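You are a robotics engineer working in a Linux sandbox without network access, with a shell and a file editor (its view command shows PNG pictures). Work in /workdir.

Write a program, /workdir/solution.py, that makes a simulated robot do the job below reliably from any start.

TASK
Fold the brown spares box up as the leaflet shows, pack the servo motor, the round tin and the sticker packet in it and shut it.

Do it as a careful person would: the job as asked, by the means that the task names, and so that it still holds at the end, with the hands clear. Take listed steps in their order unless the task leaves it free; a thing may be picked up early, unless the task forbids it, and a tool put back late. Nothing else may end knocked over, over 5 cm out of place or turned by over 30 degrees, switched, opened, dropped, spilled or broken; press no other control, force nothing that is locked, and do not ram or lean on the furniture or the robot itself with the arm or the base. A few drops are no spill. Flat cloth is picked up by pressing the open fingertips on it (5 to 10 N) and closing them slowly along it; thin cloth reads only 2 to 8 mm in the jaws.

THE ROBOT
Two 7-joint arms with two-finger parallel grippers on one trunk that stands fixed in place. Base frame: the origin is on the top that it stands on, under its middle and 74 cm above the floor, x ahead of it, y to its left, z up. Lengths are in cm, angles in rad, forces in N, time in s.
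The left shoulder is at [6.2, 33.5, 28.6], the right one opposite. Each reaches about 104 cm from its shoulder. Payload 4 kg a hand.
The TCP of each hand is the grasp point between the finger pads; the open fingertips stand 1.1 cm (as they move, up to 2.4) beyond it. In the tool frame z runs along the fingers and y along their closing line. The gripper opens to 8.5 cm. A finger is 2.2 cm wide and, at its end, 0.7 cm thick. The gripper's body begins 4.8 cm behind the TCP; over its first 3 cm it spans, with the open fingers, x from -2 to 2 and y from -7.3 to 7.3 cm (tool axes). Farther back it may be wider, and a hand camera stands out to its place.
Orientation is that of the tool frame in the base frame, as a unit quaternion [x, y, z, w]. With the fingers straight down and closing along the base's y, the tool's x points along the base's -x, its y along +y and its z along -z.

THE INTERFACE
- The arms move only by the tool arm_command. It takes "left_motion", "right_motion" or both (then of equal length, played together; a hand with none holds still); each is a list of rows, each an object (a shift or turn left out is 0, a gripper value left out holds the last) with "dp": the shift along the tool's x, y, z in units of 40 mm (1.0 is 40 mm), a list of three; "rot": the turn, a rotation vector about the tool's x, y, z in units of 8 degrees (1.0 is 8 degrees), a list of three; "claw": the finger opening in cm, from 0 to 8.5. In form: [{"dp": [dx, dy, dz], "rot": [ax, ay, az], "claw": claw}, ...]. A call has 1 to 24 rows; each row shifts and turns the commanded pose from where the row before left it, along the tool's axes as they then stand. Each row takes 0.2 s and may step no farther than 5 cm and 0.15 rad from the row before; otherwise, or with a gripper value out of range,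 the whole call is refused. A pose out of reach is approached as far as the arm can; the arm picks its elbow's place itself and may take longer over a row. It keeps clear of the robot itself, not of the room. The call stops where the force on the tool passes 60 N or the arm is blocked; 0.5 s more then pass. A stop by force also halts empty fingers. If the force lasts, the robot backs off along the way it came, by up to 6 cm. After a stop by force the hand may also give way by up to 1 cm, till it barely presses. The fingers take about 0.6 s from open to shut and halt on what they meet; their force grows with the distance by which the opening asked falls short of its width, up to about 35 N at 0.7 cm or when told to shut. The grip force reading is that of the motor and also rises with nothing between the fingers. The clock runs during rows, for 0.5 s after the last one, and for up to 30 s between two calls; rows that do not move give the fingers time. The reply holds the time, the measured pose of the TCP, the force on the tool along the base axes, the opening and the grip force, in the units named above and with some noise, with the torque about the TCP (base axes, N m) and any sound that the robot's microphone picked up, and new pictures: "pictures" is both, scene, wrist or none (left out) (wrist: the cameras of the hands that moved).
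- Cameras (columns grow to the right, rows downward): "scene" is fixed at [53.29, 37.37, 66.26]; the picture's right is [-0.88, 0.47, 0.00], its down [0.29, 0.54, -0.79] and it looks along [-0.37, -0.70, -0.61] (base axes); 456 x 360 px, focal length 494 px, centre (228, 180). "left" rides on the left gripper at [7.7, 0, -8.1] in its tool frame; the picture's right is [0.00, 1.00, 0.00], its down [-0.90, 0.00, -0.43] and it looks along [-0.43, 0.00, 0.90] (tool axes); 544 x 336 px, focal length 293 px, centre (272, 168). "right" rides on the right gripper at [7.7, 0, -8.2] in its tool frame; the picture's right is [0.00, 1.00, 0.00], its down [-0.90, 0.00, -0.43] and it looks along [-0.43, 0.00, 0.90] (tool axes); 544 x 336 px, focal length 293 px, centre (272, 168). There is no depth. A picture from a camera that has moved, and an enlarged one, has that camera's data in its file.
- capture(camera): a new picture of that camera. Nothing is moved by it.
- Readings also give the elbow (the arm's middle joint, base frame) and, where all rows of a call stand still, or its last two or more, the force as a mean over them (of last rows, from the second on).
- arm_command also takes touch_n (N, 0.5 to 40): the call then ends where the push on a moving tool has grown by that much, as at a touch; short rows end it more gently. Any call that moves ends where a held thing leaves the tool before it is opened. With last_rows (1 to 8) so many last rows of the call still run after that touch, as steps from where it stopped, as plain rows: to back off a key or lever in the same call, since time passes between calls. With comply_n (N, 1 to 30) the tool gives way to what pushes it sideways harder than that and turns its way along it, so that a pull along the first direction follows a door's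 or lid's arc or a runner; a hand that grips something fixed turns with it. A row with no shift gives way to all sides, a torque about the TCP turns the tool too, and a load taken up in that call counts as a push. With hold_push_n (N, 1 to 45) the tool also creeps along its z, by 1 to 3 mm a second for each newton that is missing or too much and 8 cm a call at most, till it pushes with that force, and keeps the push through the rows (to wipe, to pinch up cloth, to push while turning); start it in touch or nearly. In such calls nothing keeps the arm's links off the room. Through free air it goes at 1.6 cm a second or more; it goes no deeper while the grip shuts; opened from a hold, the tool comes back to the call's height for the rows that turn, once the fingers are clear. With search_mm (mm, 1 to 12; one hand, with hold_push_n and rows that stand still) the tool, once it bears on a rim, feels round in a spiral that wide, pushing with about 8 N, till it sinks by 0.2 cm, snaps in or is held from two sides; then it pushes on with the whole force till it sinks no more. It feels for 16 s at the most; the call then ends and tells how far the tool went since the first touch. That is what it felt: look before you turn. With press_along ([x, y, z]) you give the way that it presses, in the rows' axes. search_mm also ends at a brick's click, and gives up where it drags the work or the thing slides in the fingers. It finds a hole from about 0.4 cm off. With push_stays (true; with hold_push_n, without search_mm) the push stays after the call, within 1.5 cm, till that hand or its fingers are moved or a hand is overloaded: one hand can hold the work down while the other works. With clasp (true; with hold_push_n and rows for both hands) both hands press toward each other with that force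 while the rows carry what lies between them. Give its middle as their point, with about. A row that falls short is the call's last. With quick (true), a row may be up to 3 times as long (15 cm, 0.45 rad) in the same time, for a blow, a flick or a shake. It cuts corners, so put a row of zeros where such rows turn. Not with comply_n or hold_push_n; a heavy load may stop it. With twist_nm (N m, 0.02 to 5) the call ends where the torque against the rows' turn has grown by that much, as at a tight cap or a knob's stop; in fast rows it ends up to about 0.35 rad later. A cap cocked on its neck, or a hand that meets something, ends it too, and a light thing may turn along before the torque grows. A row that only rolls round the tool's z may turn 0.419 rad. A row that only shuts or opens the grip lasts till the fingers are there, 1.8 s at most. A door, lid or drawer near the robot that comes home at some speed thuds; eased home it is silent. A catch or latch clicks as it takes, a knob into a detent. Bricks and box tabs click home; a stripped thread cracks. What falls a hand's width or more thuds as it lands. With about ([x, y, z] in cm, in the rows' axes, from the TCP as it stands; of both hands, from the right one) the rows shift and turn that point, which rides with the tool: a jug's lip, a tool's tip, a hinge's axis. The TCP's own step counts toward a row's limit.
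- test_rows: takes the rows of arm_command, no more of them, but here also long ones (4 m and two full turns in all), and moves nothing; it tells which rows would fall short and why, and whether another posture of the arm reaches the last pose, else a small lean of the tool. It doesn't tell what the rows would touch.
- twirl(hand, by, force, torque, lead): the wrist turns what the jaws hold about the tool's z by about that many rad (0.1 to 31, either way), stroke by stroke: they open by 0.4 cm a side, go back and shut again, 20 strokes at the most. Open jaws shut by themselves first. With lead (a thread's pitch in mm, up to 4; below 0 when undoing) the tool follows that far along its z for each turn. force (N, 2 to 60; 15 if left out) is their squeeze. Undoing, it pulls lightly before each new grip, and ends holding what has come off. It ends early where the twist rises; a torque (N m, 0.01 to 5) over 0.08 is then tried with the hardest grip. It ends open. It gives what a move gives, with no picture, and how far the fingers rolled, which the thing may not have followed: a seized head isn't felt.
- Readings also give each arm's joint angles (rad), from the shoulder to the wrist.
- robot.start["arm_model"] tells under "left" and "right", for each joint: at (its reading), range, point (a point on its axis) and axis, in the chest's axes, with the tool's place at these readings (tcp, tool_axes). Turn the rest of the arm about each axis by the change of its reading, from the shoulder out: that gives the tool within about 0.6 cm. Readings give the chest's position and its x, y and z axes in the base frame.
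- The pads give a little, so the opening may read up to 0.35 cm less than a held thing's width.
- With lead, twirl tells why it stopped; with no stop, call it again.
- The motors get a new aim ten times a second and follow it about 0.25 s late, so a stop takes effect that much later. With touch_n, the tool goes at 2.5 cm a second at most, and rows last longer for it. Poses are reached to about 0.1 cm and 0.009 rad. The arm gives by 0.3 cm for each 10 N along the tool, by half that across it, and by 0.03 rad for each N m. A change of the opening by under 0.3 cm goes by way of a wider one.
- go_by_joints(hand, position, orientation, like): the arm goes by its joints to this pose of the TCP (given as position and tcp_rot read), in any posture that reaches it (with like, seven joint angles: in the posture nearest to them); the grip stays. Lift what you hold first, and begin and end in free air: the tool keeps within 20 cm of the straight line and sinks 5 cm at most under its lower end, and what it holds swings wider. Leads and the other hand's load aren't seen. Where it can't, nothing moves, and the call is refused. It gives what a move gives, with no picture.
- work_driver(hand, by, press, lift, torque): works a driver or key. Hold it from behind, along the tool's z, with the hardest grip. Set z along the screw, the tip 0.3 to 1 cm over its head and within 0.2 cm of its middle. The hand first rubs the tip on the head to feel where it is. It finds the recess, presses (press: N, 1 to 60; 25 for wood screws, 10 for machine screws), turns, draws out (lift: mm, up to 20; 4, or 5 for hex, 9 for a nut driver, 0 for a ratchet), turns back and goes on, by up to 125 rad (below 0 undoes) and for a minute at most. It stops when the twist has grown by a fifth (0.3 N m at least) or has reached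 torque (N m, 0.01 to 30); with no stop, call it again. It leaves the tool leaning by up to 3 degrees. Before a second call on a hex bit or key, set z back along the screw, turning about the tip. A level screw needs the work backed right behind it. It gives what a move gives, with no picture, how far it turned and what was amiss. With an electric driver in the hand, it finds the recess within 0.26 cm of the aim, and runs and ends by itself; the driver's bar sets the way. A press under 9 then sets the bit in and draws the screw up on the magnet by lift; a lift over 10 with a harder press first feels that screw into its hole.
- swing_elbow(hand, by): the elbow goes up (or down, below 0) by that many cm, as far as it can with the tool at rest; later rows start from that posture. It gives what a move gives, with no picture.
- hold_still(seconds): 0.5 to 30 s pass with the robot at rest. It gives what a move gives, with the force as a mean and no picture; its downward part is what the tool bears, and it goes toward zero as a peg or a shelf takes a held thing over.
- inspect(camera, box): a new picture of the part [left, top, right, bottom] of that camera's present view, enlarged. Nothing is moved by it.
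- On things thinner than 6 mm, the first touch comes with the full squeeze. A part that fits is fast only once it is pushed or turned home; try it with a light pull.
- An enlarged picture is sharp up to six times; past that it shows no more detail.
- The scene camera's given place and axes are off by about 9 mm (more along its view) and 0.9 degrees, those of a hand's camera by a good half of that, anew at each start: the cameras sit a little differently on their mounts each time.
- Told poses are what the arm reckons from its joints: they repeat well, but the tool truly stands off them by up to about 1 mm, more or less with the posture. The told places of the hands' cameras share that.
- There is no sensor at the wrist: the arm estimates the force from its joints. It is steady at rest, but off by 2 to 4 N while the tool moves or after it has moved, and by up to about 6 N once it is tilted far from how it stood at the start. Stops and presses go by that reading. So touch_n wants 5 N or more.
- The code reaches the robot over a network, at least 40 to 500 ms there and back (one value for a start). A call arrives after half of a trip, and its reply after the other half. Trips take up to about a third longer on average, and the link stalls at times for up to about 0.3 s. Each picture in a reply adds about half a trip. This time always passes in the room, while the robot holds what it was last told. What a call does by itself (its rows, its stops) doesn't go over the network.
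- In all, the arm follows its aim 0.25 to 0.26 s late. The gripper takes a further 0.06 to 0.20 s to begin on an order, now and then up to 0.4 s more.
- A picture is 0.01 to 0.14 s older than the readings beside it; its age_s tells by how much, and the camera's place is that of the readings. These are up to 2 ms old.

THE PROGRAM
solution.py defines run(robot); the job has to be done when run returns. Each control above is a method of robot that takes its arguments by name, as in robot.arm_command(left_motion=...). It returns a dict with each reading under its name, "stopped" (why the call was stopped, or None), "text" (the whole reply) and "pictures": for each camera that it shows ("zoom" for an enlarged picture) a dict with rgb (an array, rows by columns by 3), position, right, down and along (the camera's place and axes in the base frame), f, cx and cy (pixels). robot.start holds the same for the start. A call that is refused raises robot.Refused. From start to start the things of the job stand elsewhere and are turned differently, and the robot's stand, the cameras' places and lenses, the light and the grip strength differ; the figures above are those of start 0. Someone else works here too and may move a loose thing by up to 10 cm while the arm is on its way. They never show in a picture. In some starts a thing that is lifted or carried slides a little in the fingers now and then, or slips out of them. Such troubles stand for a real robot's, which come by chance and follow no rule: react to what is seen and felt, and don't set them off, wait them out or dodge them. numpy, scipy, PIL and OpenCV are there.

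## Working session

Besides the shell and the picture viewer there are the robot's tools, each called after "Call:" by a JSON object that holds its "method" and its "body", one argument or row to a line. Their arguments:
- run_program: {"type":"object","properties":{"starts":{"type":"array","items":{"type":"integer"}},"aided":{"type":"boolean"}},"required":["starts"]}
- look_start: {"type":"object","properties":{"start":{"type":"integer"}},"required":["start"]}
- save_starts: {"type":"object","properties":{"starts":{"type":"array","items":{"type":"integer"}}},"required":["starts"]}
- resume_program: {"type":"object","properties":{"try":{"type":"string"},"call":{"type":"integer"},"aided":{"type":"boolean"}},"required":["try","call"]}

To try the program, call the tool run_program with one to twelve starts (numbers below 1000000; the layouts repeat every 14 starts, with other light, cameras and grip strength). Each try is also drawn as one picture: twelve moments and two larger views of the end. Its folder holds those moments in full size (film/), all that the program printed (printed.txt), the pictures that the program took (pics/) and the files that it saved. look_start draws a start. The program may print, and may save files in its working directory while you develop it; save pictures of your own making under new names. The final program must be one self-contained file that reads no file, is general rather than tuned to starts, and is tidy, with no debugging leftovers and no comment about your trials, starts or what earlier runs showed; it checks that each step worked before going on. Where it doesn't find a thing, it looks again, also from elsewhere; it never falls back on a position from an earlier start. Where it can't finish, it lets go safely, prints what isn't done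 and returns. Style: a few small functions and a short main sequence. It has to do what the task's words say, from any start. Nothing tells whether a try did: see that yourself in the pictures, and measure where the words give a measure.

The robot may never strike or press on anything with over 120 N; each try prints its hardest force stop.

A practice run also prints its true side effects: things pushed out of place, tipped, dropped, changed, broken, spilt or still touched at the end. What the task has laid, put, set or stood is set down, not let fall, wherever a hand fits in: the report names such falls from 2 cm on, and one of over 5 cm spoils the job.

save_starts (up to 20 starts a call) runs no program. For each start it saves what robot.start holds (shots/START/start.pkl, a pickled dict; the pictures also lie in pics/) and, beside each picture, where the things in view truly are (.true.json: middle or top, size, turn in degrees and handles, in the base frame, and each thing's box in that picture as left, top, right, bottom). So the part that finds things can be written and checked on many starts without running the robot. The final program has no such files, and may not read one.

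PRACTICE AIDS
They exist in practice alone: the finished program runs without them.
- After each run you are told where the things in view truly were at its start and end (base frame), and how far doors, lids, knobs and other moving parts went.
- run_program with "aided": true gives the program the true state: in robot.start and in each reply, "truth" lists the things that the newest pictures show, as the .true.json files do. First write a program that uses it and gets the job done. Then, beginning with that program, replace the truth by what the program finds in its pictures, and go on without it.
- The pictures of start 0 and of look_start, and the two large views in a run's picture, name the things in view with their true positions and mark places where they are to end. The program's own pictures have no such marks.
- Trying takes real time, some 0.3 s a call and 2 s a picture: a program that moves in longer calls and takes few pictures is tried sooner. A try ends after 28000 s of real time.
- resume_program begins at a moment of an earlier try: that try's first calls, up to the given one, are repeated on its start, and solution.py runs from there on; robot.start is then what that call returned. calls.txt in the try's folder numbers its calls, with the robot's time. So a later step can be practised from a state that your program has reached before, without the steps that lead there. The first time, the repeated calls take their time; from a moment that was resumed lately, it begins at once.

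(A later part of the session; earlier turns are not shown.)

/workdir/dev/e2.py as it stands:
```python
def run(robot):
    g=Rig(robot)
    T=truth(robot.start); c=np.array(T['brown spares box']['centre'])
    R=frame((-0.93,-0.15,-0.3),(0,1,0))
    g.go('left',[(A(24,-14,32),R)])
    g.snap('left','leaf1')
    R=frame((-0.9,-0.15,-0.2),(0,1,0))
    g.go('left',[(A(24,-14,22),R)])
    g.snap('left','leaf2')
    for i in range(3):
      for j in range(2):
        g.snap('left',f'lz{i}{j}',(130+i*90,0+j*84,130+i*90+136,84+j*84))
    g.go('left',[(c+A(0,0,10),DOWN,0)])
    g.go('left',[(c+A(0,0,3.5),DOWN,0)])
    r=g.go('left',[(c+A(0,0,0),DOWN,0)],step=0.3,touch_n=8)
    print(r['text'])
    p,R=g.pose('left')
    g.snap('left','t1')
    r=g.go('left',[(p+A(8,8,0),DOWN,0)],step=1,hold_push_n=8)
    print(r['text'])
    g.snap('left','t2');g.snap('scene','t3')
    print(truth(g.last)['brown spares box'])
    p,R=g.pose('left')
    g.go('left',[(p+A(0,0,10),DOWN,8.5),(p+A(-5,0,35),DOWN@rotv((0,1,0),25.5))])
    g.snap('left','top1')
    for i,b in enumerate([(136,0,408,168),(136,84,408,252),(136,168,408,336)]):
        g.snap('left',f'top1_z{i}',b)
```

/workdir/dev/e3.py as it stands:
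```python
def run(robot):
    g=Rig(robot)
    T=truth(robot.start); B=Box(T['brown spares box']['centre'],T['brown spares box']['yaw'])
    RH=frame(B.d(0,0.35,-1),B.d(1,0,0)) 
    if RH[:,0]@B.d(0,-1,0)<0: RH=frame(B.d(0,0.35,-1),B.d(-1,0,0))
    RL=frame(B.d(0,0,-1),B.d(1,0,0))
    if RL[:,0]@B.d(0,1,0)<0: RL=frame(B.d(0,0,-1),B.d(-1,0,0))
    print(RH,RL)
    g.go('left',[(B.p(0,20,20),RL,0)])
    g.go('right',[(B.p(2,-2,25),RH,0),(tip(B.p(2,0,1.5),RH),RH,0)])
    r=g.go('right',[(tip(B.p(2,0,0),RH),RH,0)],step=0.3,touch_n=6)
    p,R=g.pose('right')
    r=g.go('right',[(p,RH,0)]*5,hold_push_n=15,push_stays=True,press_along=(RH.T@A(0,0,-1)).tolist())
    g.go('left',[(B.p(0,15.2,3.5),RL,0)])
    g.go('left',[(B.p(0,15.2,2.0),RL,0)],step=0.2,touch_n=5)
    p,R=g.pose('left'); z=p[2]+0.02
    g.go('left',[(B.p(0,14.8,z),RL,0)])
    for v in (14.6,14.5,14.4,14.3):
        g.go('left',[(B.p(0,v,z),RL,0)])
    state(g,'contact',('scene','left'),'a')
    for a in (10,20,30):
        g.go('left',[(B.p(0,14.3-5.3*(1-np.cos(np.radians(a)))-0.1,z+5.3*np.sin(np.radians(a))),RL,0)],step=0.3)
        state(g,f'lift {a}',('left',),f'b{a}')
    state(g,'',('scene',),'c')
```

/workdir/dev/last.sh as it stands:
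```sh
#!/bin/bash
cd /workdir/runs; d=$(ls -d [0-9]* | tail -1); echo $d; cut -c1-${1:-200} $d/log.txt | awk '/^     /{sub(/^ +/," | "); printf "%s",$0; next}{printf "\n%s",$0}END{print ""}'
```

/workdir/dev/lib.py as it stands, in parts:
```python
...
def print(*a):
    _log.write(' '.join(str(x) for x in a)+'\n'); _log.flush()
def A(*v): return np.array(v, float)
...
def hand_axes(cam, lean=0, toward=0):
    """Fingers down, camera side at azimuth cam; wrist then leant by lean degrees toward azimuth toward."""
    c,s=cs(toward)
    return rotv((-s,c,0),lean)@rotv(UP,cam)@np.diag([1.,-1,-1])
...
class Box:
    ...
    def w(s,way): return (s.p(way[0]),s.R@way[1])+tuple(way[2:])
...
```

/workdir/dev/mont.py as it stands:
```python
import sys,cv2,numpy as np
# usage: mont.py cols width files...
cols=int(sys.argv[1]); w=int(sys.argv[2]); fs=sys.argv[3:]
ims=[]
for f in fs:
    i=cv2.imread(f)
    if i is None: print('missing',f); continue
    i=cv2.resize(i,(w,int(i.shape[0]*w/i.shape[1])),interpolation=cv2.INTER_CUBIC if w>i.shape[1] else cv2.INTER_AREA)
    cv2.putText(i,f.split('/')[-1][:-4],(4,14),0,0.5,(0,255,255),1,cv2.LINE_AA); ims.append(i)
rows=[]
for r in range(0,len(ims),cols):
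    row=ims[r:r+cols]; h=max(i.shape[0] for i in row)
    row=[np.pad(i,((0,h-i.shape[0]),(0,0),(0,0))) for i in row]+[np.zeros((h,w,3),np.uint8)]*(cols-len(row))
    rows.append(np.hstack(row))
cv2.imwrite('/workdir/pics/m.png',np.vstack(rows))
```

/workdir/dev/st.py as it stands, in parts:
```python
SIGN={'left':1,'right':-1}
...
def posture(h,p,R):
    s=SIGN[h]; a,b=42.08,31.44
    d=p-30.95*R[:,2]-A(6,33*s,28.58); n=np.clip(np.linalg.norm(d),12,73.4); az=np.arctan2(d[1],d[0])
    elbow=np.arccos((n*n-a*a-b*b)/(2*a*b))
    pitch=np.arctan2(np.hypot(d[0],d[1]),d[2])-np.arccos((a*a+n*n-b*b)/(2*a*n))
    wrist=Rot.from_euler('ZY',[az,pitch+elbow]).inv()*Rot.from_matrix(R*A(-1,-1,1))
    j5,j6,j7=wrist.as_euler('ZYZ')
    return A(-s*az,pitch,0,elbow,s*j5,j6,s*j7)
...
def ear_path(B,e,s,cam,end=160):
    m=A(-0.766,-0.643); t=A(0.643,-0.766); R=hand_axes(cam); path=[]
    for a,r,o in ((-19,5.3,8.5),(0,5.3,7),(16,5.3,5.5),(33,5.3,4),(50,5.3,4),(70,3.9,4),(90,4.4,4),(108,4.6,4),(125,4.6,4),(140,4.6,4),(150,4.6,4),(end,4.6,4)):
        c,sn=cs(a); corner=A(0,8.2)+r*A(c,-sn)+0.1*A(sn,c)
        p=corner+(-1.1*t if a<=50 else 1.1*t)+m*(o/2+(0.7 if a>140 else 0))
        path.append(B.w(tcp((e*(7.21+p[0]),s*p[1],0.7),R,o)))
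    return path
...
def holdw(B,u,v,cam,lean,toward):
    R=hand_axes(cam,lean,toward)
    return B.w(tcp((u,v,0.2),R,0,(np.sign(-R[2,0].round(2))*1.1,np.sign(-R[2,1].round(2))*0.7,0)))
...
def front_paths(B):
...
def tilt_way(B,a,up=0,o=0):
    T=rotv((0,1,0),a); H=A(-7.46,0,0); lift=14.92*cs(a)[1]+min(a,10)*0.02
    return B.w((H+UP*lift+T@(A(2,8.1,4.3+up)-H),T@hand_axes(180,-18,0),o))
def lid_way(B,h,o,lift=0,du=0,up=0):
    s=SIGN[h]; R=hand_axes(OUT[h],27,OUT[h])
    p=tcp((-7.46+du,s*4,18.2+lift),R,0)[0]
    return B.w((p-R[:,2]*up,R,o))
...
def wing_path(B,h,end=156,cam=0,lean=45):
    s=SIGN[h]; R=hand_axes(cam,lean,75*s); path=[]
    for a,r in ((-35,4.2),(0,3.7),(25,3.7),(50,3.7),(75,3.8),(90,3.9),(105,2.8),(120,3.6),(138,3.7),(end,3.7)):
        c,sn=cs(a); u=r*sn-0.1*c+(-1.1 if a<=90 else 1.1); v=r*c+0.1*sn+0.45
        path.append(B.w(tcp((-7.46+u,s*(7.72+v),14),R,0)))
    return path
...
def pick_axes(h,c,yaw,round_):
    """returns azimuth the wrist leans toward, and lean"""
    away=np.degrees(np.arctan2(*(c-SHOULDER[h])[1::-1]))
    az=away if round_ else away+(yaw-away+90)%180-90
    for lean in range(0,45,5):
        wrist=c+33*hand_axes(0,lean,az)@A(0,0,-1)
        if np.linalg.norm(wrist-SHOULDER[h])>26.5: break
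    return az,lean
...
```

```bash
cd /workdir; dev/last.sh
```

```text
029_start1

[14.22 -9.58 21.04]
[1] L 14.2,-6.5,26.0 o 8.5
[2] R 49.4,-16.4,12.7 o 5.5
[3] R 46.5,-16.4,2.7 o 7.5
[4] L 15.3,-9.4,24.3 o 8.5
[5] L 15.2,-11.4,9.8 o 8.5 | go S+=90 S-=89 BE+=94 BE-=91 FW=90 WT=89 IW=90 BW=32 W+=91 W-=93 FLAP=59 x=37.0 y=-16.3 z=0.1 yaw=90 | FLAP=72 | BW=41 FLAP=60 | BW=50 LID=1 | BW=59 LID=3 FLAP=59 | BW=68 LID=4 | BW=77 LID=6 | BW=85 LID=8 | BW=90 y=-17.3 yaw=91 | LID=12 x=37.2 y=-17.8 | LID=20 | LID=28 yaw=90 | LID=38 | over S+=90 S-=89 BE+=94 FW=90 WT=89 IW=90 BW=90 LID=38 W+=91 W-=93 FLAP=59 x=37.2 y=-17.8 z=0.1 yaw=90
[47] R 50.6,-36.4,12.7 o 7.5 | let go S+=90 S-=89 BE+=94 FW=90 WT=89 IW=90 BW=90 LID=38 W+=91 W-=93 FLAP=59 x=37.2 y=-17.8 z=0.1 yaw=90 | LID=47 x=37.5 y=-17.6 yaw=89 | FE+=90 LID=55 yaw=88
[54] R 28.3,-31.3,18.6 o 7.5 q 0.2,-0.0,0.1,2.3,0.0,0.8,3.1
[55] R 28.2,-18.4,4.7 o 7.5 q 0.6,0.5,-0.0,2.4,0.0,0.2,2.5 | stop S+=90 S-=89 FE+=90 BE+=94 FW=90 WT=89 IW=90 BW=90 LID=55 W+=91 W-=93 FLAP=59 x=37.6 y=-17.6 z=0.1 yaw=88 | BW=88 LID=62 | BW=90 LID=52 FLAP=75 | FLAP=87 yaw=87 | FLAP=95 y=-17.8 | FLAP=104 x=37.8
   stopped: stopped in row 2 (left hand): the held thing left the tool; the commanded pose is now the measured one | LID=67 FLAP=115 x=37.5 y=-17.5 yaw=88 | LID=72 FLAP=109 x=37.2 yaw=89 | BW=88 LID=78 FLAP=99 | FLAP=100 x=37.7 | BE+=90 FLAP=94 x=38.1 yaw=88 |  | LID=86 FLAP=92 | LID=92 FLAP=87 | down S+=90 S-=89 FE+=90 FW=90 WT=89 IW=90 BW=88 LID=92 W+=91 W-=92 FLAP=87 x=38.1 y=-17.5 z=0.1 yaw=88
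[102] L 42.7,-14.9,14.0 o 5.2 | free S+=90 S-=89 FW=90 WT=89 IW=90 BW=88 LID=92 W+=91 W-=92 FLAP=87 x=38.1 y=-17.5 z=0.1 yaw=88
[105] R 26.2,-18.4,14.7 o 7.5 | end S+=90 S-=89 FW=90 WT=89 IW=90 BW=88 LID=92 W+=91 W-=92 FLAP=87
```

```bash
cd /workdir/runs/029_start1; python3 ../../dev/mont.py 3 520 a_scene.png a_left.png a_right.png b_scene.png b_left.png b_right.png d_scene.png d_left.png d_right.png
```

```text
(no output)
```

View /workdir/pics/m.png

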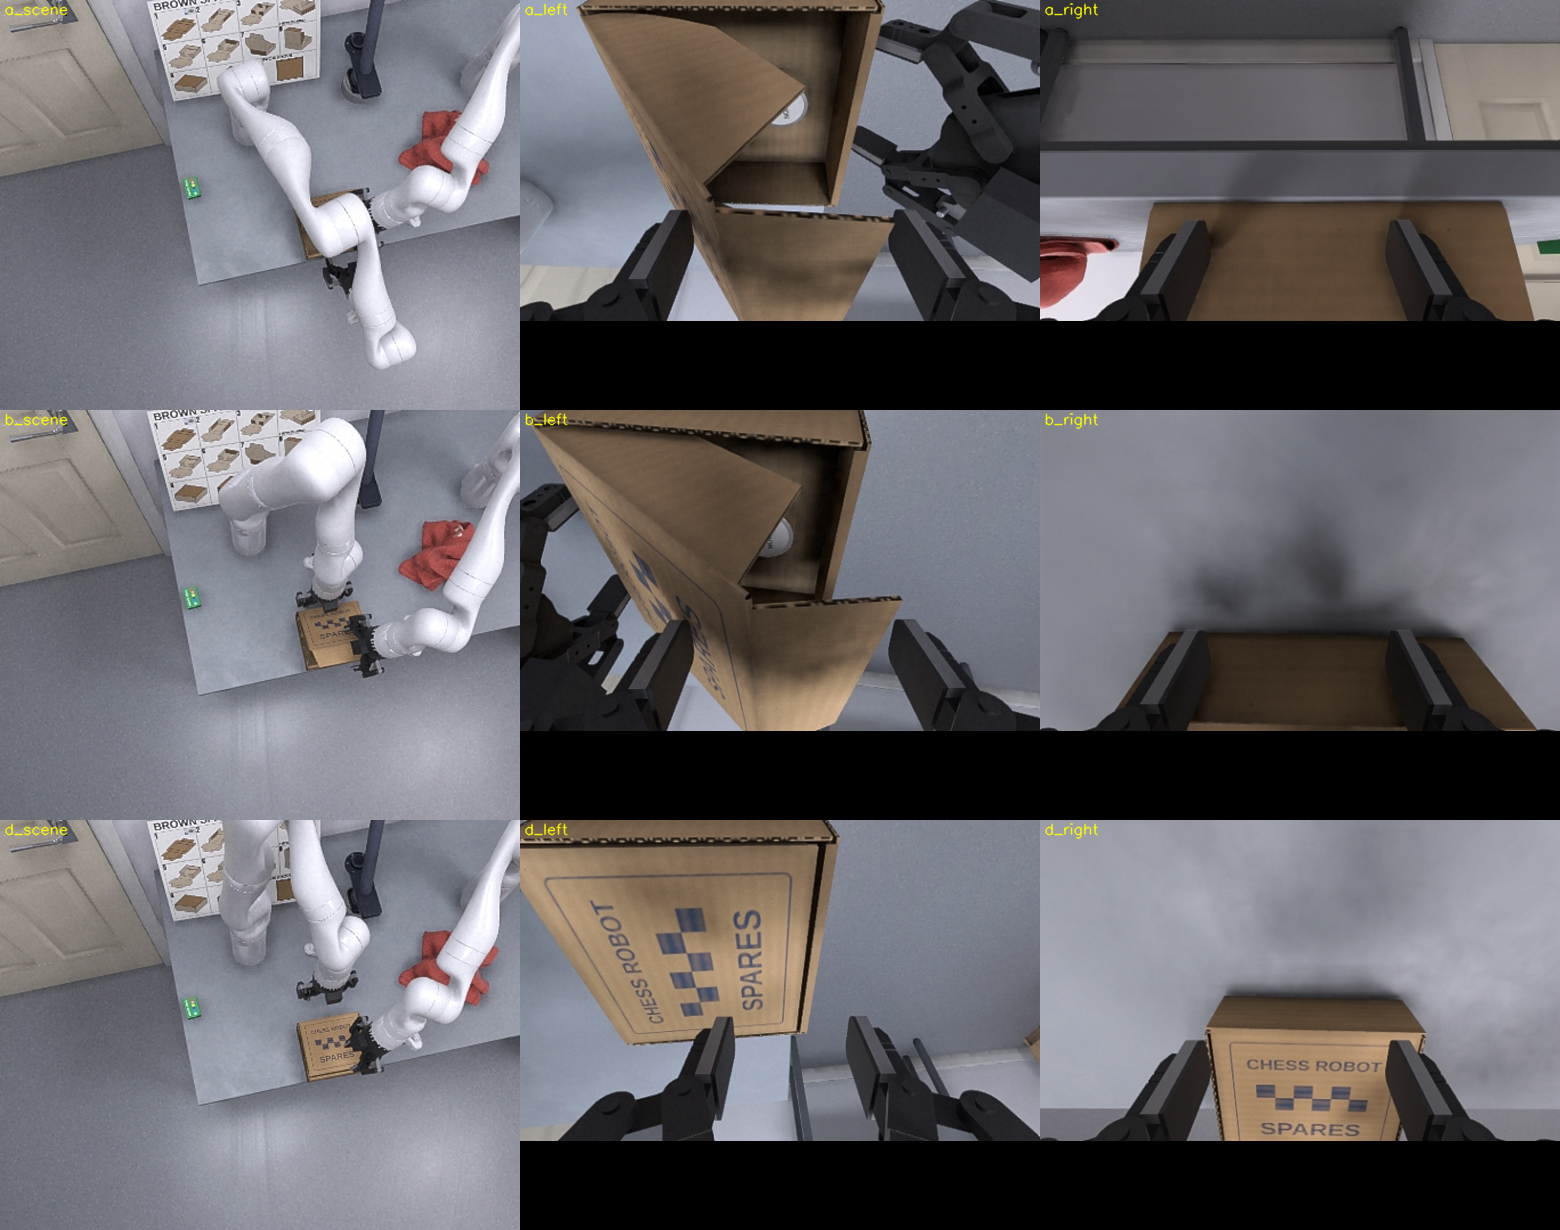

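```bash
cd /workdir; for r in 010 013 017 019 022; do echo "== $r"; sed -n '/^def main/,$p' runs/${r}_start1/solution.py; cut -c1-150 runs/${r}_start1/log.txt | awk '/^     /{sub(/^ +/," | "); printf "%s",$0; next}{printf "\n%s",$0}END{print ""}' | grep -v '^\[[0-9]*\] [LR] [-0-9.,]* o [0-9.]*$' | head -24; done
```

```text
== 010

   STATE dragged ([36.2, -14.8, 0.1], 97.0, 0) 
   stopped: stopped in row 1 (left hand): the held thing left the tool; the commanded pose is now the measured one
   STATE dragged ([35.2, -16.1, 0.1], 91.0, 0) 
[23] t=48 L [34.96 -0.64  3.38] err [-0.01  0.05  0.02] 0.3d F [-0.5 -0.5 -1. ] o 0.0 q [ 1.4  0.9  0.9  1.9 -0.9  0.9 -1.6]
[24] t=50 L [34.91 -0.72  2.4 ] err [-0.06 -0.03  1.04] 0.3d F [-0.1  0.1  0.1] o 0.0 q [ 1.4  0.9  0.9  1.9 -0.9  0.9 -1.6]
[25] t=52 L [34.99 -1.59  2.42] err [-0.01  1.1   0.02] 0.4d F [ 0.3  0.4 -1. ] o 0.0 q [ 1.4  0.9  0.9  1.9 -0.9  0.9 -1.6]
table 0.040000000000000036 length 5.301261741724902
[26] t=54 L [35.02 -4.42  7.13] err [-0.01  0.12  0.16] 0.1d F [-1.9  5.1  4.7] o 0.0 q [ 1.5  0.9  1.   1.7 -0.8  1.  -1.8]
   STATE peeled ([35.2, -16.1, 0.1], 91.0, 0) S+=63
[28] t=56 L [35.02 -0.02  3.16] err [ 0.06 -0.01  0.  ] 0.3d F [-2.1 -1.5  0.2] o 0.0 q [ 1.   0.8  0.6  2.3 -1.8  0.9 -0.5]
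   STATE free ([35.2, -16.1, 0.1], 91.0, 0) S+=28
[30] t=60 L [35.05 -9.69  5.29] err [-0.04  0.01  0.01] 0.1d F [-0.2  0.9  0.7] o 0.0 q [ 1.4  0.8  0.8  1.7 -0.9  0.9 -1.7]
   STATE held ([35.2, -16.1, 0.1], 91.0, 0) S+=137
[33] t=84 L [35.02 -3.85 10.4 ] err [0.01 0.04 0.  ] 0.2d F [ 0.  -0.3 -1.2] o 0.0 q [ 1.5  0.8  0.9  1.7 -0.7  1.  -1.9]
   STATE free ([35.2, -16.1, 0.1], 91.0, 0) S+=82
[40] t=96 R [ 35.27 -31.47   3.28] err [-0.12 -0.   -0.08] 0.2d F [0.8 0.1 1.4] o 0.0 q [ 0.2  0.5  0.2  2.4 -0.4  0.3 -1.2]
[41] t=98 R [ 35.33 -31.45   2.38] err [-0.06  0.02  1.02] 0.2d F [1.4 0.9 0.4] o 0.0 q [ 0.2  0.6  0.2  2.4 -0.4  0.2 -1.2]
[42] t=99 R [ 35.35 -30.64   2.41] err [-0.01 -1.17  0.03] 0.5d F [ 2.2  0.3 -1.3] o 0.0 q [ 0.2  0.6  0.2  2.4 -0.4  0.2 -1.2]
table 0.020000000000000018 length 5.3710099558915925
[43] t=102 R [ 35.32 -27.86   7.09] err [ 0.01 -0.17  0.13] 0.2d F [ 1.5 -4.6  3.9] o 0.0 q [ 0.4  0.4  0.3  2.3 -0.3  0.4 -1.4]
   STATE peeled ([35.2, -16.1, 0.1], 90.0, 0) S+=82 S-=62
[45] t=104 R [ 35.41 -32.24   3.13] err [ 0.01 -0.02 -0.01] 0.3d F [1.8 0.2 0.3] o 0.0 q [-0.6  0.7 -0.2  2.2 -0.7  0.6 -0.4]
   STATE free ([35.2, -16.2, 0.1], 90.0, 0) S+=82 S-=28
== 013

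[9] t=160 L [26.7  -8.03  1.69] err [-0.23  0.09 -0.11] 0.5d F [ 0.8 -0.1 -0.2] o 8.51 q [ 0.4  1.3 -1.3  1.8  1.3  1.2  0.1]
[10] t=161 L [25.92 -9.27  2.37] err [-0.12  0.1   0.05] 0.5d F [-0.9  1.3 -1. ] o 7.04 q [ 0.5  1.2 -1.3  1.7  1.3  1.3  0.1]
   STATE  ([35.3, -16.2, 0.1], 91.0, 0) S+=81 S-=82 BE+=4
[12] t=163 L [ 25.45 -10.22   2.72] err [-0.21  0.14  0.04] 0.3d F [ 0.3  0.5 -1.1] o 5.5 q [ 0.5  1.2 -1.3  1.7  1.3  1.3  0.1]
   STATE  ([35.3, -16.1, 0.1], 90.0, 0) S+=84 S-=82 BE+=17
[14] t=164 L [ 25.56 -11.16   2.87] err [-0.16  0.15 -0.06] 0.3d F [ 0.1 -0.4 -0.5] o 4.03 q [ 0.5  1.2 -1.3  1.7  1.3  1.3  0.2]
   STATE  ([35.3, -16.1, 0.1], 90.0, 0) S+=89 S-=82 BE+=30
[16] t=166 L [ 26.55 -12.37   2.9 ] err [-0.2   0.12 -0.03] 0.5d F [ 0.8  0.3 -0.1] o 4.03 q [ 0.5  1.3 -1.3  1.6  1.3  1.3  0.2]
   STATE  ([35.3, -16.1, 0.1], 90.0, 0) S+=89 S-=82 BE+=46
[18] t=167 L [ 27.21 -13.66   2.92] err [-0.2   0.14 -0.01] 0.5d F [ 0.   1.7 -0.2] o 4.03 q [ 0.5  1.3 -1.3  1.6  1.3  1.3  0.2]
   STATE  ([35.3, -16.1, 0.1], 91.0, 0) S+=89 S-=82 BE+=64
[20] t=168 L [ 28.59 -14.44   2.91] err [-0.15  0.12 -0.02] 0.5d F [-1.1 -0.5  0.1] o 4.03 q [ 0.5  1.3 -1.3  1.5  1.2  1.3  0.3]
   STATE  ([35.3, -16.1, 0.1], 91.0, 0) S+=89 S-=82 BE+=86
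[22] t=170 L [ 30.03 -14.41   2.9 ] err [-0.14  0.14 -0.03] 0.5d F [-1.3 -0.6 -0.6] o 4.03 q [ 0.5  1.3 -1.3  1.5  1.2  1.3  0.3]
   STATE  ([35.3, -16.1, 0.1], 91.0, 0) S+=88 S-=82 BE+=105
[24] t=171 L [ 31.26 -13.81   2.87] err [-0.13  0.14 -0.06] 0.4d F [-1.1  0.7 -0.1] o 4.03 q [ 0.5  1.3 -1.3  1.5  1.3  1.3  0.3]
   STATE  ([35.3, -16.1, 0.1], 91.0, 0) S+=85 S-=82 BE+=123
[26] t=172 L [ 32.19 -13.02   2.88] err [-0.1   0.13 -0.05] 0.3d F [-1.  0. -1.] o 4.03 q [ 0.5  1.3 -1.3  1.5  1.3  1.3  0.4]
   STATE  ([35.3, -16.1, 0.1], 91.0, 0) S+=83 S-=82 BE+=140
[28] t=173 L [ 33.08 -12.82   2.84] err [-0.22  0.12 -0.09] 0.4d F [-1.4 -0.2 -0.7] o 4.03 q [ 0.5  1.3 -1.3  1.5  1.3  1.3  0.4]
   STATE  ([35.3, -16.1, 0.1], 90.0, 0) S+=80 S-=82 BE+=149
[30] t=174 L [ 33.51 -12.16   2.9 ] err [-0.13  0.06 -0.03] 0.3d F [-0.4 -1.   0.7] o 4.03 q [ 0.4  1.3 -1.3  1.5  1.3  1.3  0.4]
   STATE  ([35.3, -16.1, 0.1], 90.0, 0) S+=77 S-=82 BE+=159
== 017
def main(robot):
    g=Rig(robot); B=Box((35.35,-16.2),0.7); g.verbose=False
    travel(g,'right',(A(50,-30,22),hand_axes(-50),0))
    hold(g,'left',B,-4.5,0.5,-180,14,150)
    g.verbose=2
    front_wall(g,'right',B,True)
    state(g,'end',('scene','right'),'b')

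[5] R 52.5,-26.6,17.1 o 0.0 q -0.3,0.8,0.0,1.5,-0.8,1.4,-2.3
[6] R 52.5,-26.5,3.2 o 4.5 q -0.3,1.1,0.0,1.5,-0.9,1.3,-2.1
[7] R 52.1,-22.8,1.0 o 4.5 q -0.3,1.1,-0.0,1.6,-0.9,1.2,-2.1 | S+=77 S-=78 FE+=97 FE-=94 BE+=94 BE-=92 x=35.4 y=-16.3 z=0.1 yaw=91
[9] R 51.6,-22.8,3.4 F 3,-1,-4 o 3.5 q -0.4,1.1,-0.1,1.7,-1.0,1.1,-1.7 | FW=10 WT=3 IW=2
[11] R 50.6,-23.1,5.1 F 3,-1,-3 o 3.0 q -0.4,1.1,-0.1,1.7,-0.9,1.2,-1.6 | FW=22 WT=5 IW=4
[13] R 50.1,-23.5,6.7 F 3,-0,-2 o 2.0 q -0.4,1.1,-0.1,1.5,-0.7,1.3,-1.5 | FW=33 IW=5
[15] R 49.9,-23.5,6.5 o 0.6 q -0.3,1.1,-0.2,1.4,-0.6,1.4,-1.3 | FW=36 WT=7 IW=7
[17] R 49.0,-23.5,6.7 F 3,2,-1 o 0.7 q -0.4,1.0,-0.2,1.6,-0.6,1.1,-1.1 | FW=34 WT=15 IW=17
[19] R 47.9,-23.6,6.7 F 3,0,-0 o 0.6 q -0.6,0.9,-0.4,1.9,-0.7,0.8,-0.7 | WT=22 IW=28
[21] R 46.9,-23.5,6.5 F 4,-0,-1 o 0.6 q -0.8,0.9,-0.6,2.1,-0.9,0.4,-0.2 | FW=36 WT=24 IW=42
[23] R 45.8,-23.6,6.2 F 6,-1,4 o 0.6 q -1.1,1.3,-1.1,2.3,-0.9,-0.1,0.2 | FW=38 IW=58
[26] R 45.6,-23.6,7.4 o 0.6 q -1.0,1.0,-0.8,2.2,-1.0,0.2,0.0 | FW=42 WT=20 IW=50
[28] R 44.0,-23.6,8.7 F 5,0,-2 o 0.6 q -1.0,1.0,-0.9,2.3,-1.0,0.2,0.0 | FW=57 WT=16 IW=42
[30] R 42.1,-23.6,9.1 F 4,-0,-2 o 0.6 q -1.2,1.1,-1.1,2.4,-1.0,0.0,0.2 | FW=72 WT=15 IW=40
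[32] R 44.6,-23.6,8.9 o 2.5 q -0.8,0.8,-0.6,2.2,-0.9,0.5,-0.3 | FW=50 WT=14 IW=38
[34] R 46.8,-23.5,8.1 o 3.5 q -0.5,0.8,-0.4,1.9,-0.7,0.8,-0.7 | FW=36 WT=12 IW=33
[36] R 46.8,-28.1,12.7 o 3.5 q -0.6,0.7,-0.3,1.8,-0.6,1.0,-0.8 | FW=33 IW=31
[38] R 46.9,-28.1,18.0 o 3.5 q -0.6,0.6,-0.3,1.8,-0.6,1.1,-0.8
[39] R 53.7,-18.8,18.2 o 3.5 q 0.0,0.6,0.0,1.6,-0.5,1.0,-1.3
[40] R 53.7,-18.7,9.2 o 6.5 q 0.0,0.7,-0.0,1.7,-0.6,0.8,-1.1
[41] R 51.2,-18.7,9.6 F 3,1,-1 o 6.5 q 0.0,0.7,-0.0,1.8,-0.6,0.8,-1.1 | WT=19 IW=49
[43] R 48.7,-18.7,10.2 F 4,1,-0 o 6.5 q 0.0,0.6,-0.0,1.9,-0.6,0.7,-1.1 | FW=54 WT=17 IW=46
[45] R 47.1,-18.8,10.3 o 6.5 q 0.0,0.6,-0.0,1.9,-0.7,0.7,-1.1 | FW=64
== 019
def main(robot):
    g=Rig(robot); B=Box((35.35,-16.3),0.7); g.verbose=0
    state(g,'go',('right',))
    h='left'
    rise(g,h,16); travel(g,h,(B.p(2,8,16),hand_axes(-180),0)); roll_to(g,h,90)
    travel(g,h,B.w(tcp((7.15,4.5,7.2),hand_axes(90,22,90),0,(1.1,0,0))),12)
    g.verbose=1
    touch(g,h,3,5); state(g,'',('right',))
    for n in (15,25,35):
        press(g,h,n,n==35,8); state(g,'',('right',))
    for o in (0.9,0.6,1.5,0):
        g.go('right',[(*g.cmd['right'],o)]*4); state(g,'',('right',))
    g.go('right',[(*g.cmd['right'],4)]*4); state(g,'open',('right',))
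    rise(g,h,14); state(g,'up',('right',))
    rise(g,'right',14)
    state(g,'end',('scene','right'),'b')
 | go S+=88 S-=88 FE-=90 BE+=94 BE-=92 FW=90 WT=53 IW=127 x=35.4 y=-16.4 z=0.1 yaw=91
[6] L 42.4,-11.8,8.3 e -0.0,0.0,1.5 o 0.0 | WT=54 IW=125 z=0.2
[8] L 42.5,-11.9,8.3 F -4,2,16 o 0.0 | BW=-1 tilt=1
[10] L 42.6,-11.8,8.3 F -7,5,25 o 0.0 | WT=56 IW=124 z=0.3 yaw=90
[12] L 42.7,-11.9,8.2 F -9,7,35 o 0.0 | WT=58 IW=121 tilt=2
[14] R 42.8,-19.1,4.3 F 5,-0,-2 o 0.9 | FW=90 WT=74 IW=104 BW=-3 LID=-2 z=0.5 tilt=3
[16] R 42.7,-19.2,4.3 F 4,-1,-2 o 0.7 | WT=79 IW=102 BW=-2 LID=-1 z=0.3 tilt=1
[18] R 42.7,-19.1,4.3 F 4,-0,-2 o 1.5
   TEXT ['heard: click, click'] | S+=89 S-=89 WT=90 IW=90 BW=-3 LID=-2 z=0.8 tilt=6
[20] R 42.7,-19.2,4.3 F 6,-0,-2 o 0.7 | BW=-1 LID=-0 z=0.2 tilt=1
[22] R 42.6,-19.1,4.2 o 4.0 | open S+=89 S-=89 FE-=90 BE+=94 BE-=92 FW=90 WT=91 IW=90 BW=-4 LID=-2 x=35.5 y=-16.5 z=1.2 yaw=90 tilt=9
[24] L 42.5,-11.8,11.5 e -0.2,0.1,-2.5 o 0.0 | up S+=89 S-=89 FE-=90 BE+=94 BE-=92 FW=90 WT=90 IW=90 BW=0 LID=-0 x=35.8 y=-16.4 z=0.1 yaw=90 tilt=0
[26] R 42.6,-19.1,14.1 F 3,-1,-1 o 4.0 | end S+=89 S-=89 FE-=90 BE+=94 BE-=92 FW=90 WT=90 IW=90 x=35.8 y=-16.4 z=0.1 yaw=90
== 022
def main(robot):
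    g=Rig(robot); B=Box((35.8,-16.4),0); g.verbose=1
    rise(g,'left',20); rise(g,'right',20)
    raise_lid(g,B); g.verbose=0
    fold_wing(g,'left',B,True)
    state(g,'end',('scene','right','left'),'a')

[6] L 37.8,-8.3,4.3 o 0.2 | grip S+=90 S-=89 BE+=94 BE-=92 FW=90 WT=90 IW=90 x=35.8 y=-16.4 z=0.1 yaw=90
[8] L 35.9,-8.3,7.0 o 0.2 | BW=-3 LID=-1 x=31.1 z=7.2 yaw=89 tilt=68
[10] R 21.1,-25.5,40.0 F 3,-1,-0 o 8.5
[11] R 28.4,-21.5,34.4 o 1.5 | FE+=90 BW=13 LID=10 FLAP=1 z=7.1 yaw=90
[13] R 28.4,-21.5,34.4 o 0.2 | pinched S+=90 S-=89 BE+=94 BE-=92 FW=90 WT=90 IW=90 BW=18 LID=5 FLAP=-1 x=31.3 y=-16.4 z=7.1 yaw=90 tilt=68
[15] R 28.4,-21.4,27.0 o 0.2 | BW=62 LID=3 x=35.2 z=3.5 tilt=25
[18] L 44.8,-0.2,20.4 o 3.5 | let go S+=90 S-=89 BE+=94 BE-=91 WT=90 IW=90 BW=56 LID=7 FLAP=-0 x=35.8 y=-16.4 z=3.4 yaw=90 tilt=27
[20] R 28.5,-21.4,20.3 o 0.2 | down S+=90 S-=89 BE+=94 BE-=91 WT=90 IW=90 BW=77 LID=13 x=37.2 y=-16.3 z=0.1 yaw=90 tilt=0 |  | BW=79 LID=10 W+=14 FLAP=1 x=37.4 y=-16.6 yaw=89 | W+=40 | BW=77 LID=12 W+=71 | W+=89 | BW=78 LID=11 W+=99 | W+=118 | W+=137 x=37.2 y=-16.4 yaw=90 | W+=156 | held S+=90 BE+=94 BE-=91 FW=90 WT=90 IW=90 BW=78 LID=12 W+=155 x=37.1 y=-16.4 z=0.1 yaw=90 | free S+=90 S-=89 FE+=90 BE+=94 BE-=91 WT=90 BW=79 LID=11 W+=91 x=37.1 y=-16.3 z=0.1 yaw=90 | end S+=90 S-=89 FE+=90 BE+=94 BE-=91 WT=90 BW=79 LID=11 W+=91 x=37.1 y=-16.3 z=0.1 yaw=90
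```

View /workdir/pics/all_scene.png

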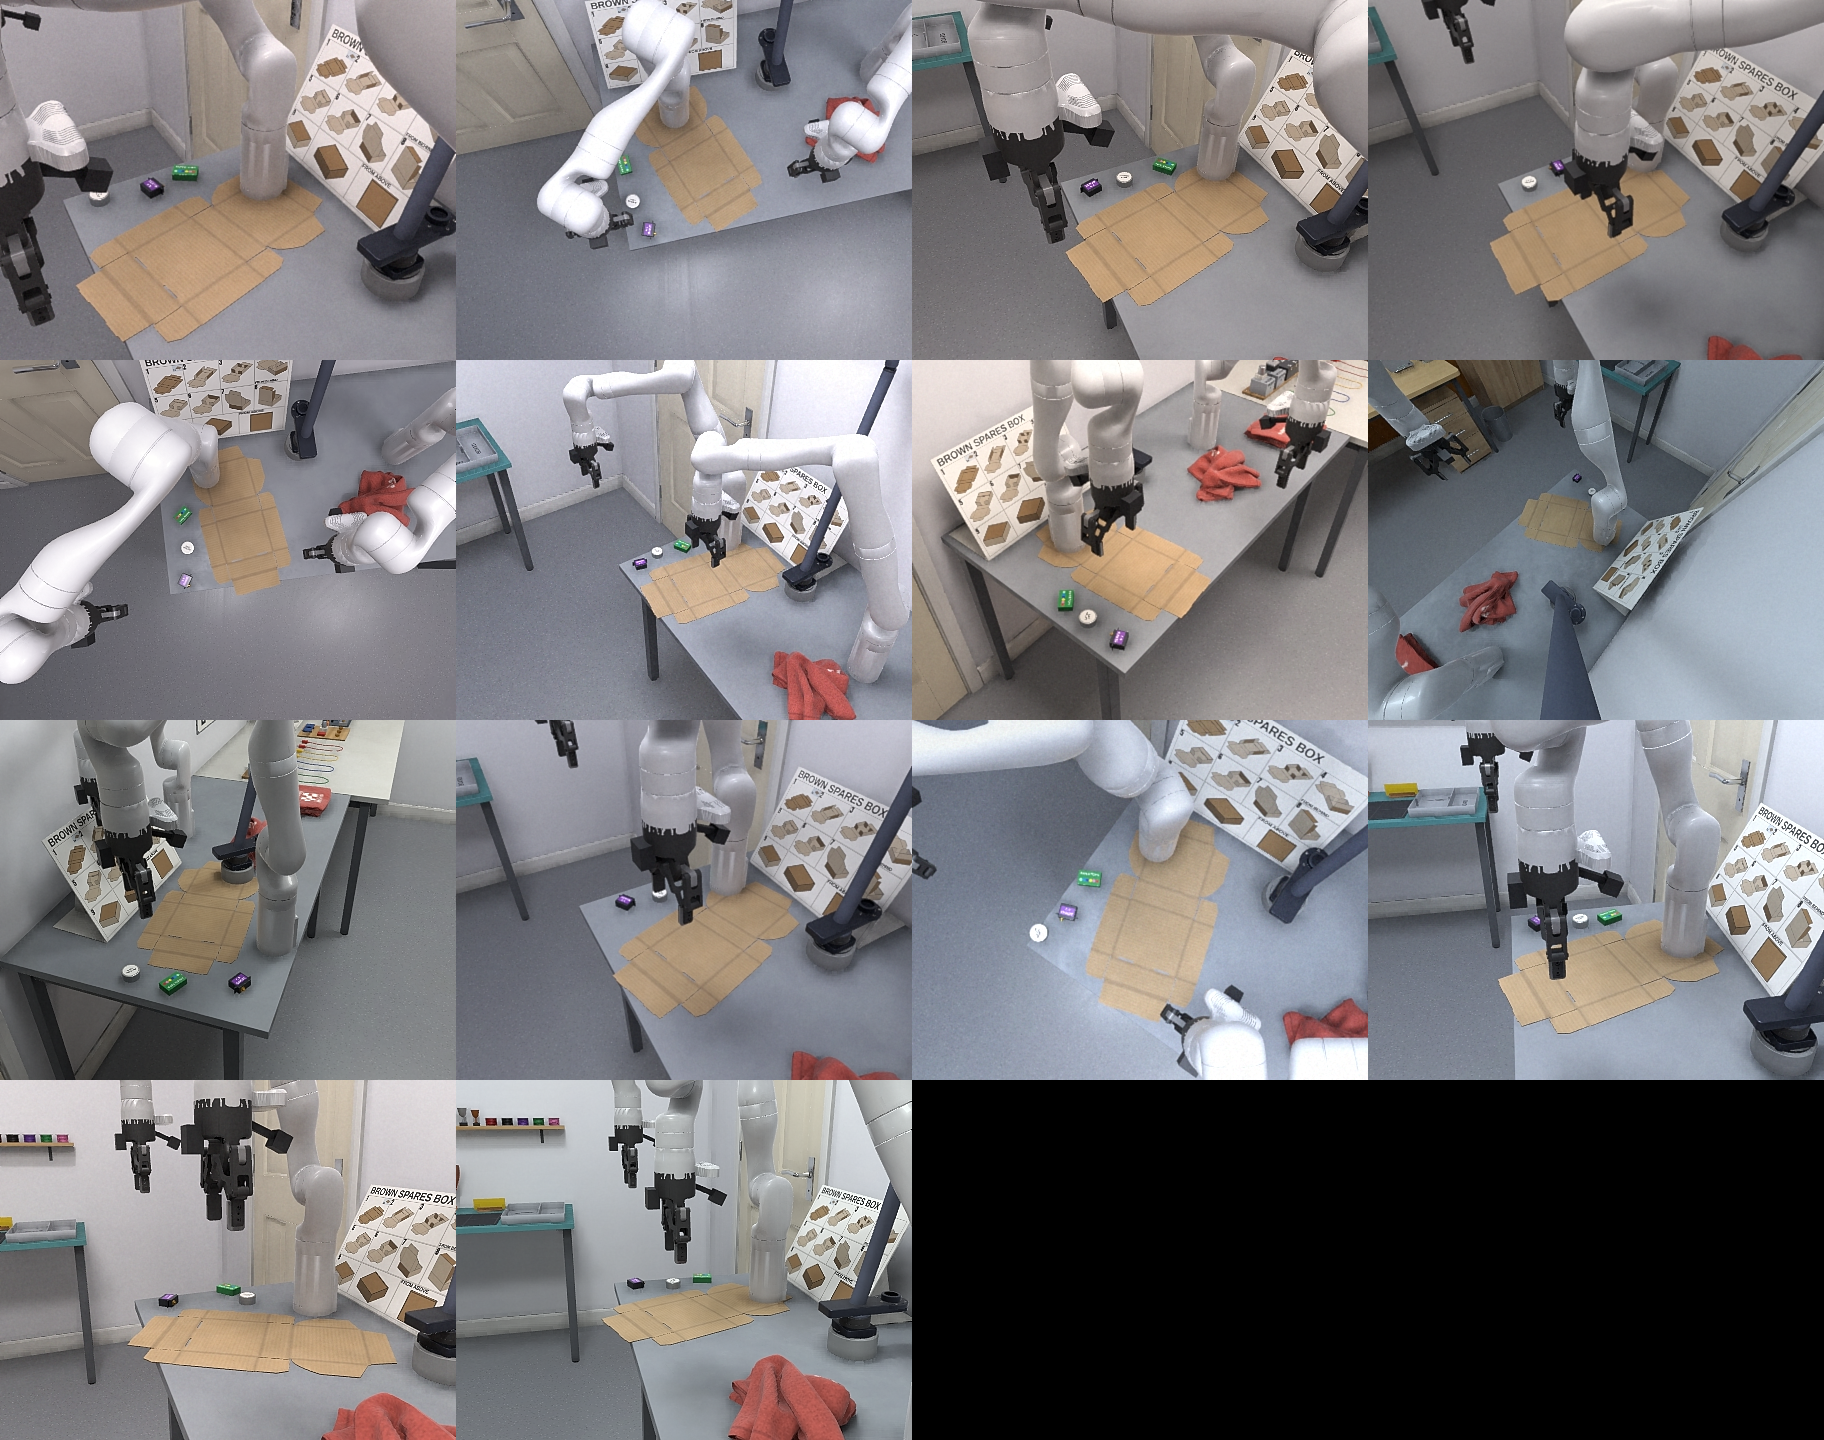

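```bash
cd /workdir; cat > /tmp/c6.py <<'E'
import sys; sys.path.insert(0,'/workdir/dev')
from kin import *
exec(open('/workdir/dev/st.py').read())
for s in range(14):
    d=pickle.load(open(f'/workdir/shots/{s}/start.pkl','rb')); T={}
    for c in ('scene','left','right'):
        try: J=json.load(open(f'/workdir/shots/{s}/pics/000_{c}.true.json'))
        except: continue
        for x in (J if isinstance(J,list) else J.get('things',J)): T[x['name']]=x
    o=f"{s} L{np.round(d['left_position'])} R{np.round(d['right_position'])} box {T['brown spares box']['centre'][:2]} {T['brown spares box']['yaw']-90:.0f} {T['brown spares box']['size'][:2]}"
    for k in ('servo motor','round tin','sticker packet'):
        if k in T:
            c=A(*T[k]['centre'][:2],0); o+=f" {k[:3]}({c[0]:.0f},{c[1]:.0f}) l{pick_axes('right',c,T[k]['yaw'],k=='round tin')[1]}"
    print(o)
B=Box((35,-16.3),0)
def P(n,h,w): print(n,h,posture(h,*w[:2]))
for h,e,s,c in (('left',-1,1,-130),('left',-1,-1,-50),('right',1,-1,50),('right',1,1,-50)):
    p=ear_path(B,e,s,c); P('ear',h,p[0]); P('ear',h,p[-1])
for h,a in (('right',(0,-4,-90,20,-90)),('left',(0,4,90,20,90)),('right',(7,0,0,28,0)),('left',(-10.5,0,-180,20,160)),('left',(-4.5,0.5,-180,14,150))): P('hold',h,holdw(B,*a))
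for h in ('left','right'):
    s=SIGN[h]
    P('watch',h,(B.p(-4,18*s,28),hand_axes(90*s,15,90*s)))
    P('opp',h,(B.p(-4,-4*s,28),hand_axes(-90*s,0,90*s)))
    P('front',h,(B.p(8,4*s,26),hand_axes(0,5,0)))
    P('lid',h,lid_way(B,h,3,0,0,11)); p,R,o=wing_path(B,h)[0]; P('wing',h,(p+B.d(14,s*9,10),R))
c=front_paths(B); P('fork','right',(c[0][0][0]+A(0,0,14),c[0][0][1])); P('over','right',(c[3][0][0]+A(0,0,9),c[3][0][1]))
P('tilt','left',tilt_way(B,0,12,3.5)); P('lid0','right',(B.p(-5,-20,36),hand_axes(-90,27,-90)))
E
python3 /tmp/c6.py; cat dev/e2.py | tail -12; cat dev/e3.py | tail -14; cat dev/e4.py | tail -14; python3 -c "
import pickle;d=pickle.load(open('/workdir/shots/0/start.pkl','rb'));print(d.keys()); print({k:(v if k!='rgb' else v.shape) for k,v in d['pictures']['left'].items()})"
```

```text
0 L[54. -0. 30.] R[ 50. -57.  26.] box [29.2, -21.8] 13 [16.2, 14.9] ser(27,-43) l10 rou(38,-46) l0 sti(19,-45) l20
1 L[37. -3. 24.] R[ 42. -57.  30.] box [25.2, -27.7] 20 [16.2, 14.9] ser(40,-48) l0 rou(31,-51) l0 sti(19,-52) l15
2 L[54. -4. 32.] R[ 49. -55.  27.] box [30.6, -19.0] 12 [16.2, 14.9] ser(39,-39) l0 rou(30,-38) l5 sti(18,-39) l30
3 L[37. -6. 26.] R[ 43. -57.  33.] box [34.7, -20.5] 1 [16.2, 14.9] ser(29,-41) l10 rou(38,-40) l0
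4 L[38. -3. 24.] R[ 45. -60.  31.] box [28.8, -22.8] 8 [16.2, 14.9] ser(41,-44) l0 rou(30,-42) l5 sti(19,-43) l20
5 L[37. -4. 34.] R[ 45. -60.  28.] box [26.9, -21.1] -8 [16.2, 14.9] ser(39,-40) l0 rou(31,-42) l5 sti(21,-40) l25
6 L[54. -7. 31.] R[ 38. -49.  33.] box [26.9, -28.7] 4 [16.2, 14.9] ser(38,-50) l0 rou(29,-50) l0 sti(21,-49) l10
7 L[54. -9. 30.] R[ 48. -58.  24.] box [29.0, -25.6] 27 [16.2, 14.9] ser(39,-50) l0 rou(26,-48) l5
8 L[42. 43. 33.] R[38.  1. 26.] box [19.9, 16.3] 50 [16.2, 14.9] ser(20,42) l0 rou(42,28) l0 sti(34,35) l0
9 L[37. -6. 27.] R[ 38. -58.  34.] box [25.9, -15.9] 16 [16.2, 14.9] ser(34,-39) l0 rou(25,-37) l15
10 L[37. -5. 24.] R[ 41. -63.  31.] box [26.1, -20.7] 16 [16.2, 14.9] ser(33,-41) l0 rou(41,-44) l0 sti(23,-42) l20
11 L[37. -4. 23.] R[ 46. -52.  32.] box [28.2, -26.9] 17 [16.2, 14.9] ser(38,-48) l0 rou(28,-47) l5 sti(20,-48) l25
12 L[37. -5. 28.] R[ 42. -52.  29.] box [29.9, -25.9] -30 [16.2, 14.9] ser(37,-48) l0 rou(19,-43) l20 sti(21,-52) l5
13 L[37. -3. 23.] R[ 40. -50.  30.] box [30.7, -26.9] 19 [16.2, 14.9] ser(39,-50) l0 rou(29,-47) l0 sti(19,-50) l15
ear left [1.1  0.76 0.   1.81 0.   0.58 1.17]
ear left [1.03 0.84 0.   1.54 0.   0.76 1.24]
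ear left [ 1.22  1.01  0.    1.19  0.    0.95 -0.35]
ear left [ 1.1   0.97  0.    1.24 -0.    0.94 -0.22]
ear right [ 0.23  0.66  0.    2.08 -0.    0.4   0.65]
ear right [ 0.4   0.58  0.    2.24 -0.    0.32  0.48]
ear right [ 0.59  0.74  0.    1.85 -0.    0.55 -1.46]
ear right [ 0.59  0.62  0.    2.12 -0.    0.4  -1.47]
hold right [ 0.08  0.62  0.    2.37 -1.24  0.37 -0.44]
hold left [ 0.88  0.77  0.    1.83 -0.7   0.34 -1.81]
hold right [ 0.32  0.91  0.    1.54 -0.16  1.16 -0.22]
hold left [1.38 0.79 0.   1.78 0.68 0.49 1.17]
hold left [1.18 0.8  0.   1.7  0.33 0.47 1.68]
watch left [ 0.75  0.13  0.    1.85 -0.23  1.   -2.21]
opp left [ 1.13  0.71  0.    0.91 -0.    1.52  0.44]
front left [ 0.85  0.76  0.    0.89 -0.07  1.55 -0.85]
lid left [ 0.86  0.1   0.    1.88 -0.41  0.83 -2.2 ]
wing left [ 0.16  0.36  0.    1.92 -0.88  1.15  0.34]
watch right [-0.36 -0.05  0.    2.04 -0.26  1.26 -1.12]
opp right [ 0.69  0.08  0.    1.87 -0.    1.19  0.88]
front right [ 0.31  0.3   0.    1.66 -0.03  1.27 -0.3 ]
lid right [-0.33 -0.14  0.    2.13 -0.46  1.35 -1.09]
wing right [-0.61  0.51  0.    1.66 -0.47  1.62  0.75]
fork right [-0.37  0.8   0.    1.57 -0.82  1.41 -2.31]
over right [ 0.02  0.54  0.    1.65 -0.52  1.01 -1.29]
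tilt left [1.09 0.53 0.   1.69 0.39 0.81 1.8 ]
lid0 right [-0.63 -0.02  0.    1.82 -0.38  1.63 -0.91]
    print(r['text'])
    p,R=g.pose('left')
    g.snap('left','t1')
    r=g.go('left',[(p+A(8,8,0),DOWN,0)],step=1,hold_push_n=8)
    print(r['text'])
    g.snap('left','t2');g.snap('scene','t3')
    print(truth(g.last)['brown spares box'])
    p,R=g.pose('left')
    g.go('left',[(p+A(0,0,10),DOWN,8.5),(p+A(-5,0,35),DOWN@rotv((0,1,0),25.5))])
    g.snap('left','top1')
    for i,b in enumerate([(136,0,408,168),(136,84,408,252),(136,168,408,336)]):
        g.snap('left',f'top1_z{i}',b)
    r=g.go('right',[(tip(B.p(2,0,0),RH),RH,0)],step=0.3,touch_n=6)
    p,R=g.pose('right')
    r=g.go('right',[(p,RH,0)]*5,hold_push_n=15,push_stays=True,press_along=(RH.T@A(0,0,-1)).tolist())
    g.go('left',[(B.p(0,15.2,3.5),RL,0)])
    g.go('left',[(B.p(0,15.2,2.0),RL,0)],step=0.2,touch_n=5)
    p,R=g.pose('left'); z=p[2]+0.02
    g.go('left',[(B.p(0,14.8,z),RL,0)])
    for v in (14.6,14.5,14.4,14.3):
        g.go('left',[(B.p(0,v,z),RL,0)])
    state(g,'contact',('scene','left'),'a')
    for a in (10,20,30):
        g.go('left',[(B.p(0,14.3-5.3*(1-np.cos(np.radians(a)))-0.1,z+5.3*np.sin(np.radians(a))),RL,0)],step=0.3)
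        state(g,f'lift {a}',('left',),f'b{a}')
    state(g,'',('scene',),'c')
    for i in range(4):
        r=g.call('arm_command',left_motion=[{'dp':[0,0,0]}]); print(r['left_position'],r['right_position'],r['right_ft_force'])
    p,R=g.pose('right')
    g.go('right',[(p+A(0,0,6),R),(A(40,-22,12),frame((0,0,-1),(0,1,0)))])
    R=frame((0,-1,-0.47),(1,0,0))
    if R[2,0]<0: R=frame((0,-1,-0.47),(-1,0,0))
    R=frame((0,-1,0.2),(1,0,0))
    if R[2,0]<0: R=frame((0,-1,0.2),(-1,0,0))
    g.go('left',[(A(40,10,25),RL),(A(40,10,22),R,8.5)])
    g.snap('left','side')
    g.go('right',[(A(40,-22,12),frame((0,0,-1),(1,0,0)))])
    g.snap('left','front')
    g.go('right',[(A(40,-22,12),frame((0,0,-1),(1,0,0)),8.5)]*4)
    g.snap('left','front_open')
dict_keys(['stopped', 'text', 'time_s', 'left_position', 'left_tcp_rot', 'left_ft_force', 'left_ft_torque', 'left_opening', 'left_grasp_force', 'left_joint angles', 'left_elbow', 'right_position', 'right_tcp_rot', 'right_ft_force', 'right_ft_torque', 'right_opening', 'right_grasp_force', 'right_joint angles', 'right_elbow', 'chest position', 'chest axes', 'pictures', 'arm_model'])
{'position': array([46.6 , -0.18, 37.82]), 'right': array([-2.e-03,  1.e+00, -5.e-04]), 'down': array([0.9029, 0.002 , 0.4298]), 'along': array([ 4.298e-01,  4.000e-04, -9.029e-01]), 'f': 292.7, 'cx': 272.0, 'cy': 168.0, 'age_s': 0.022, 'rgb': (336, 544, 3)}
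```

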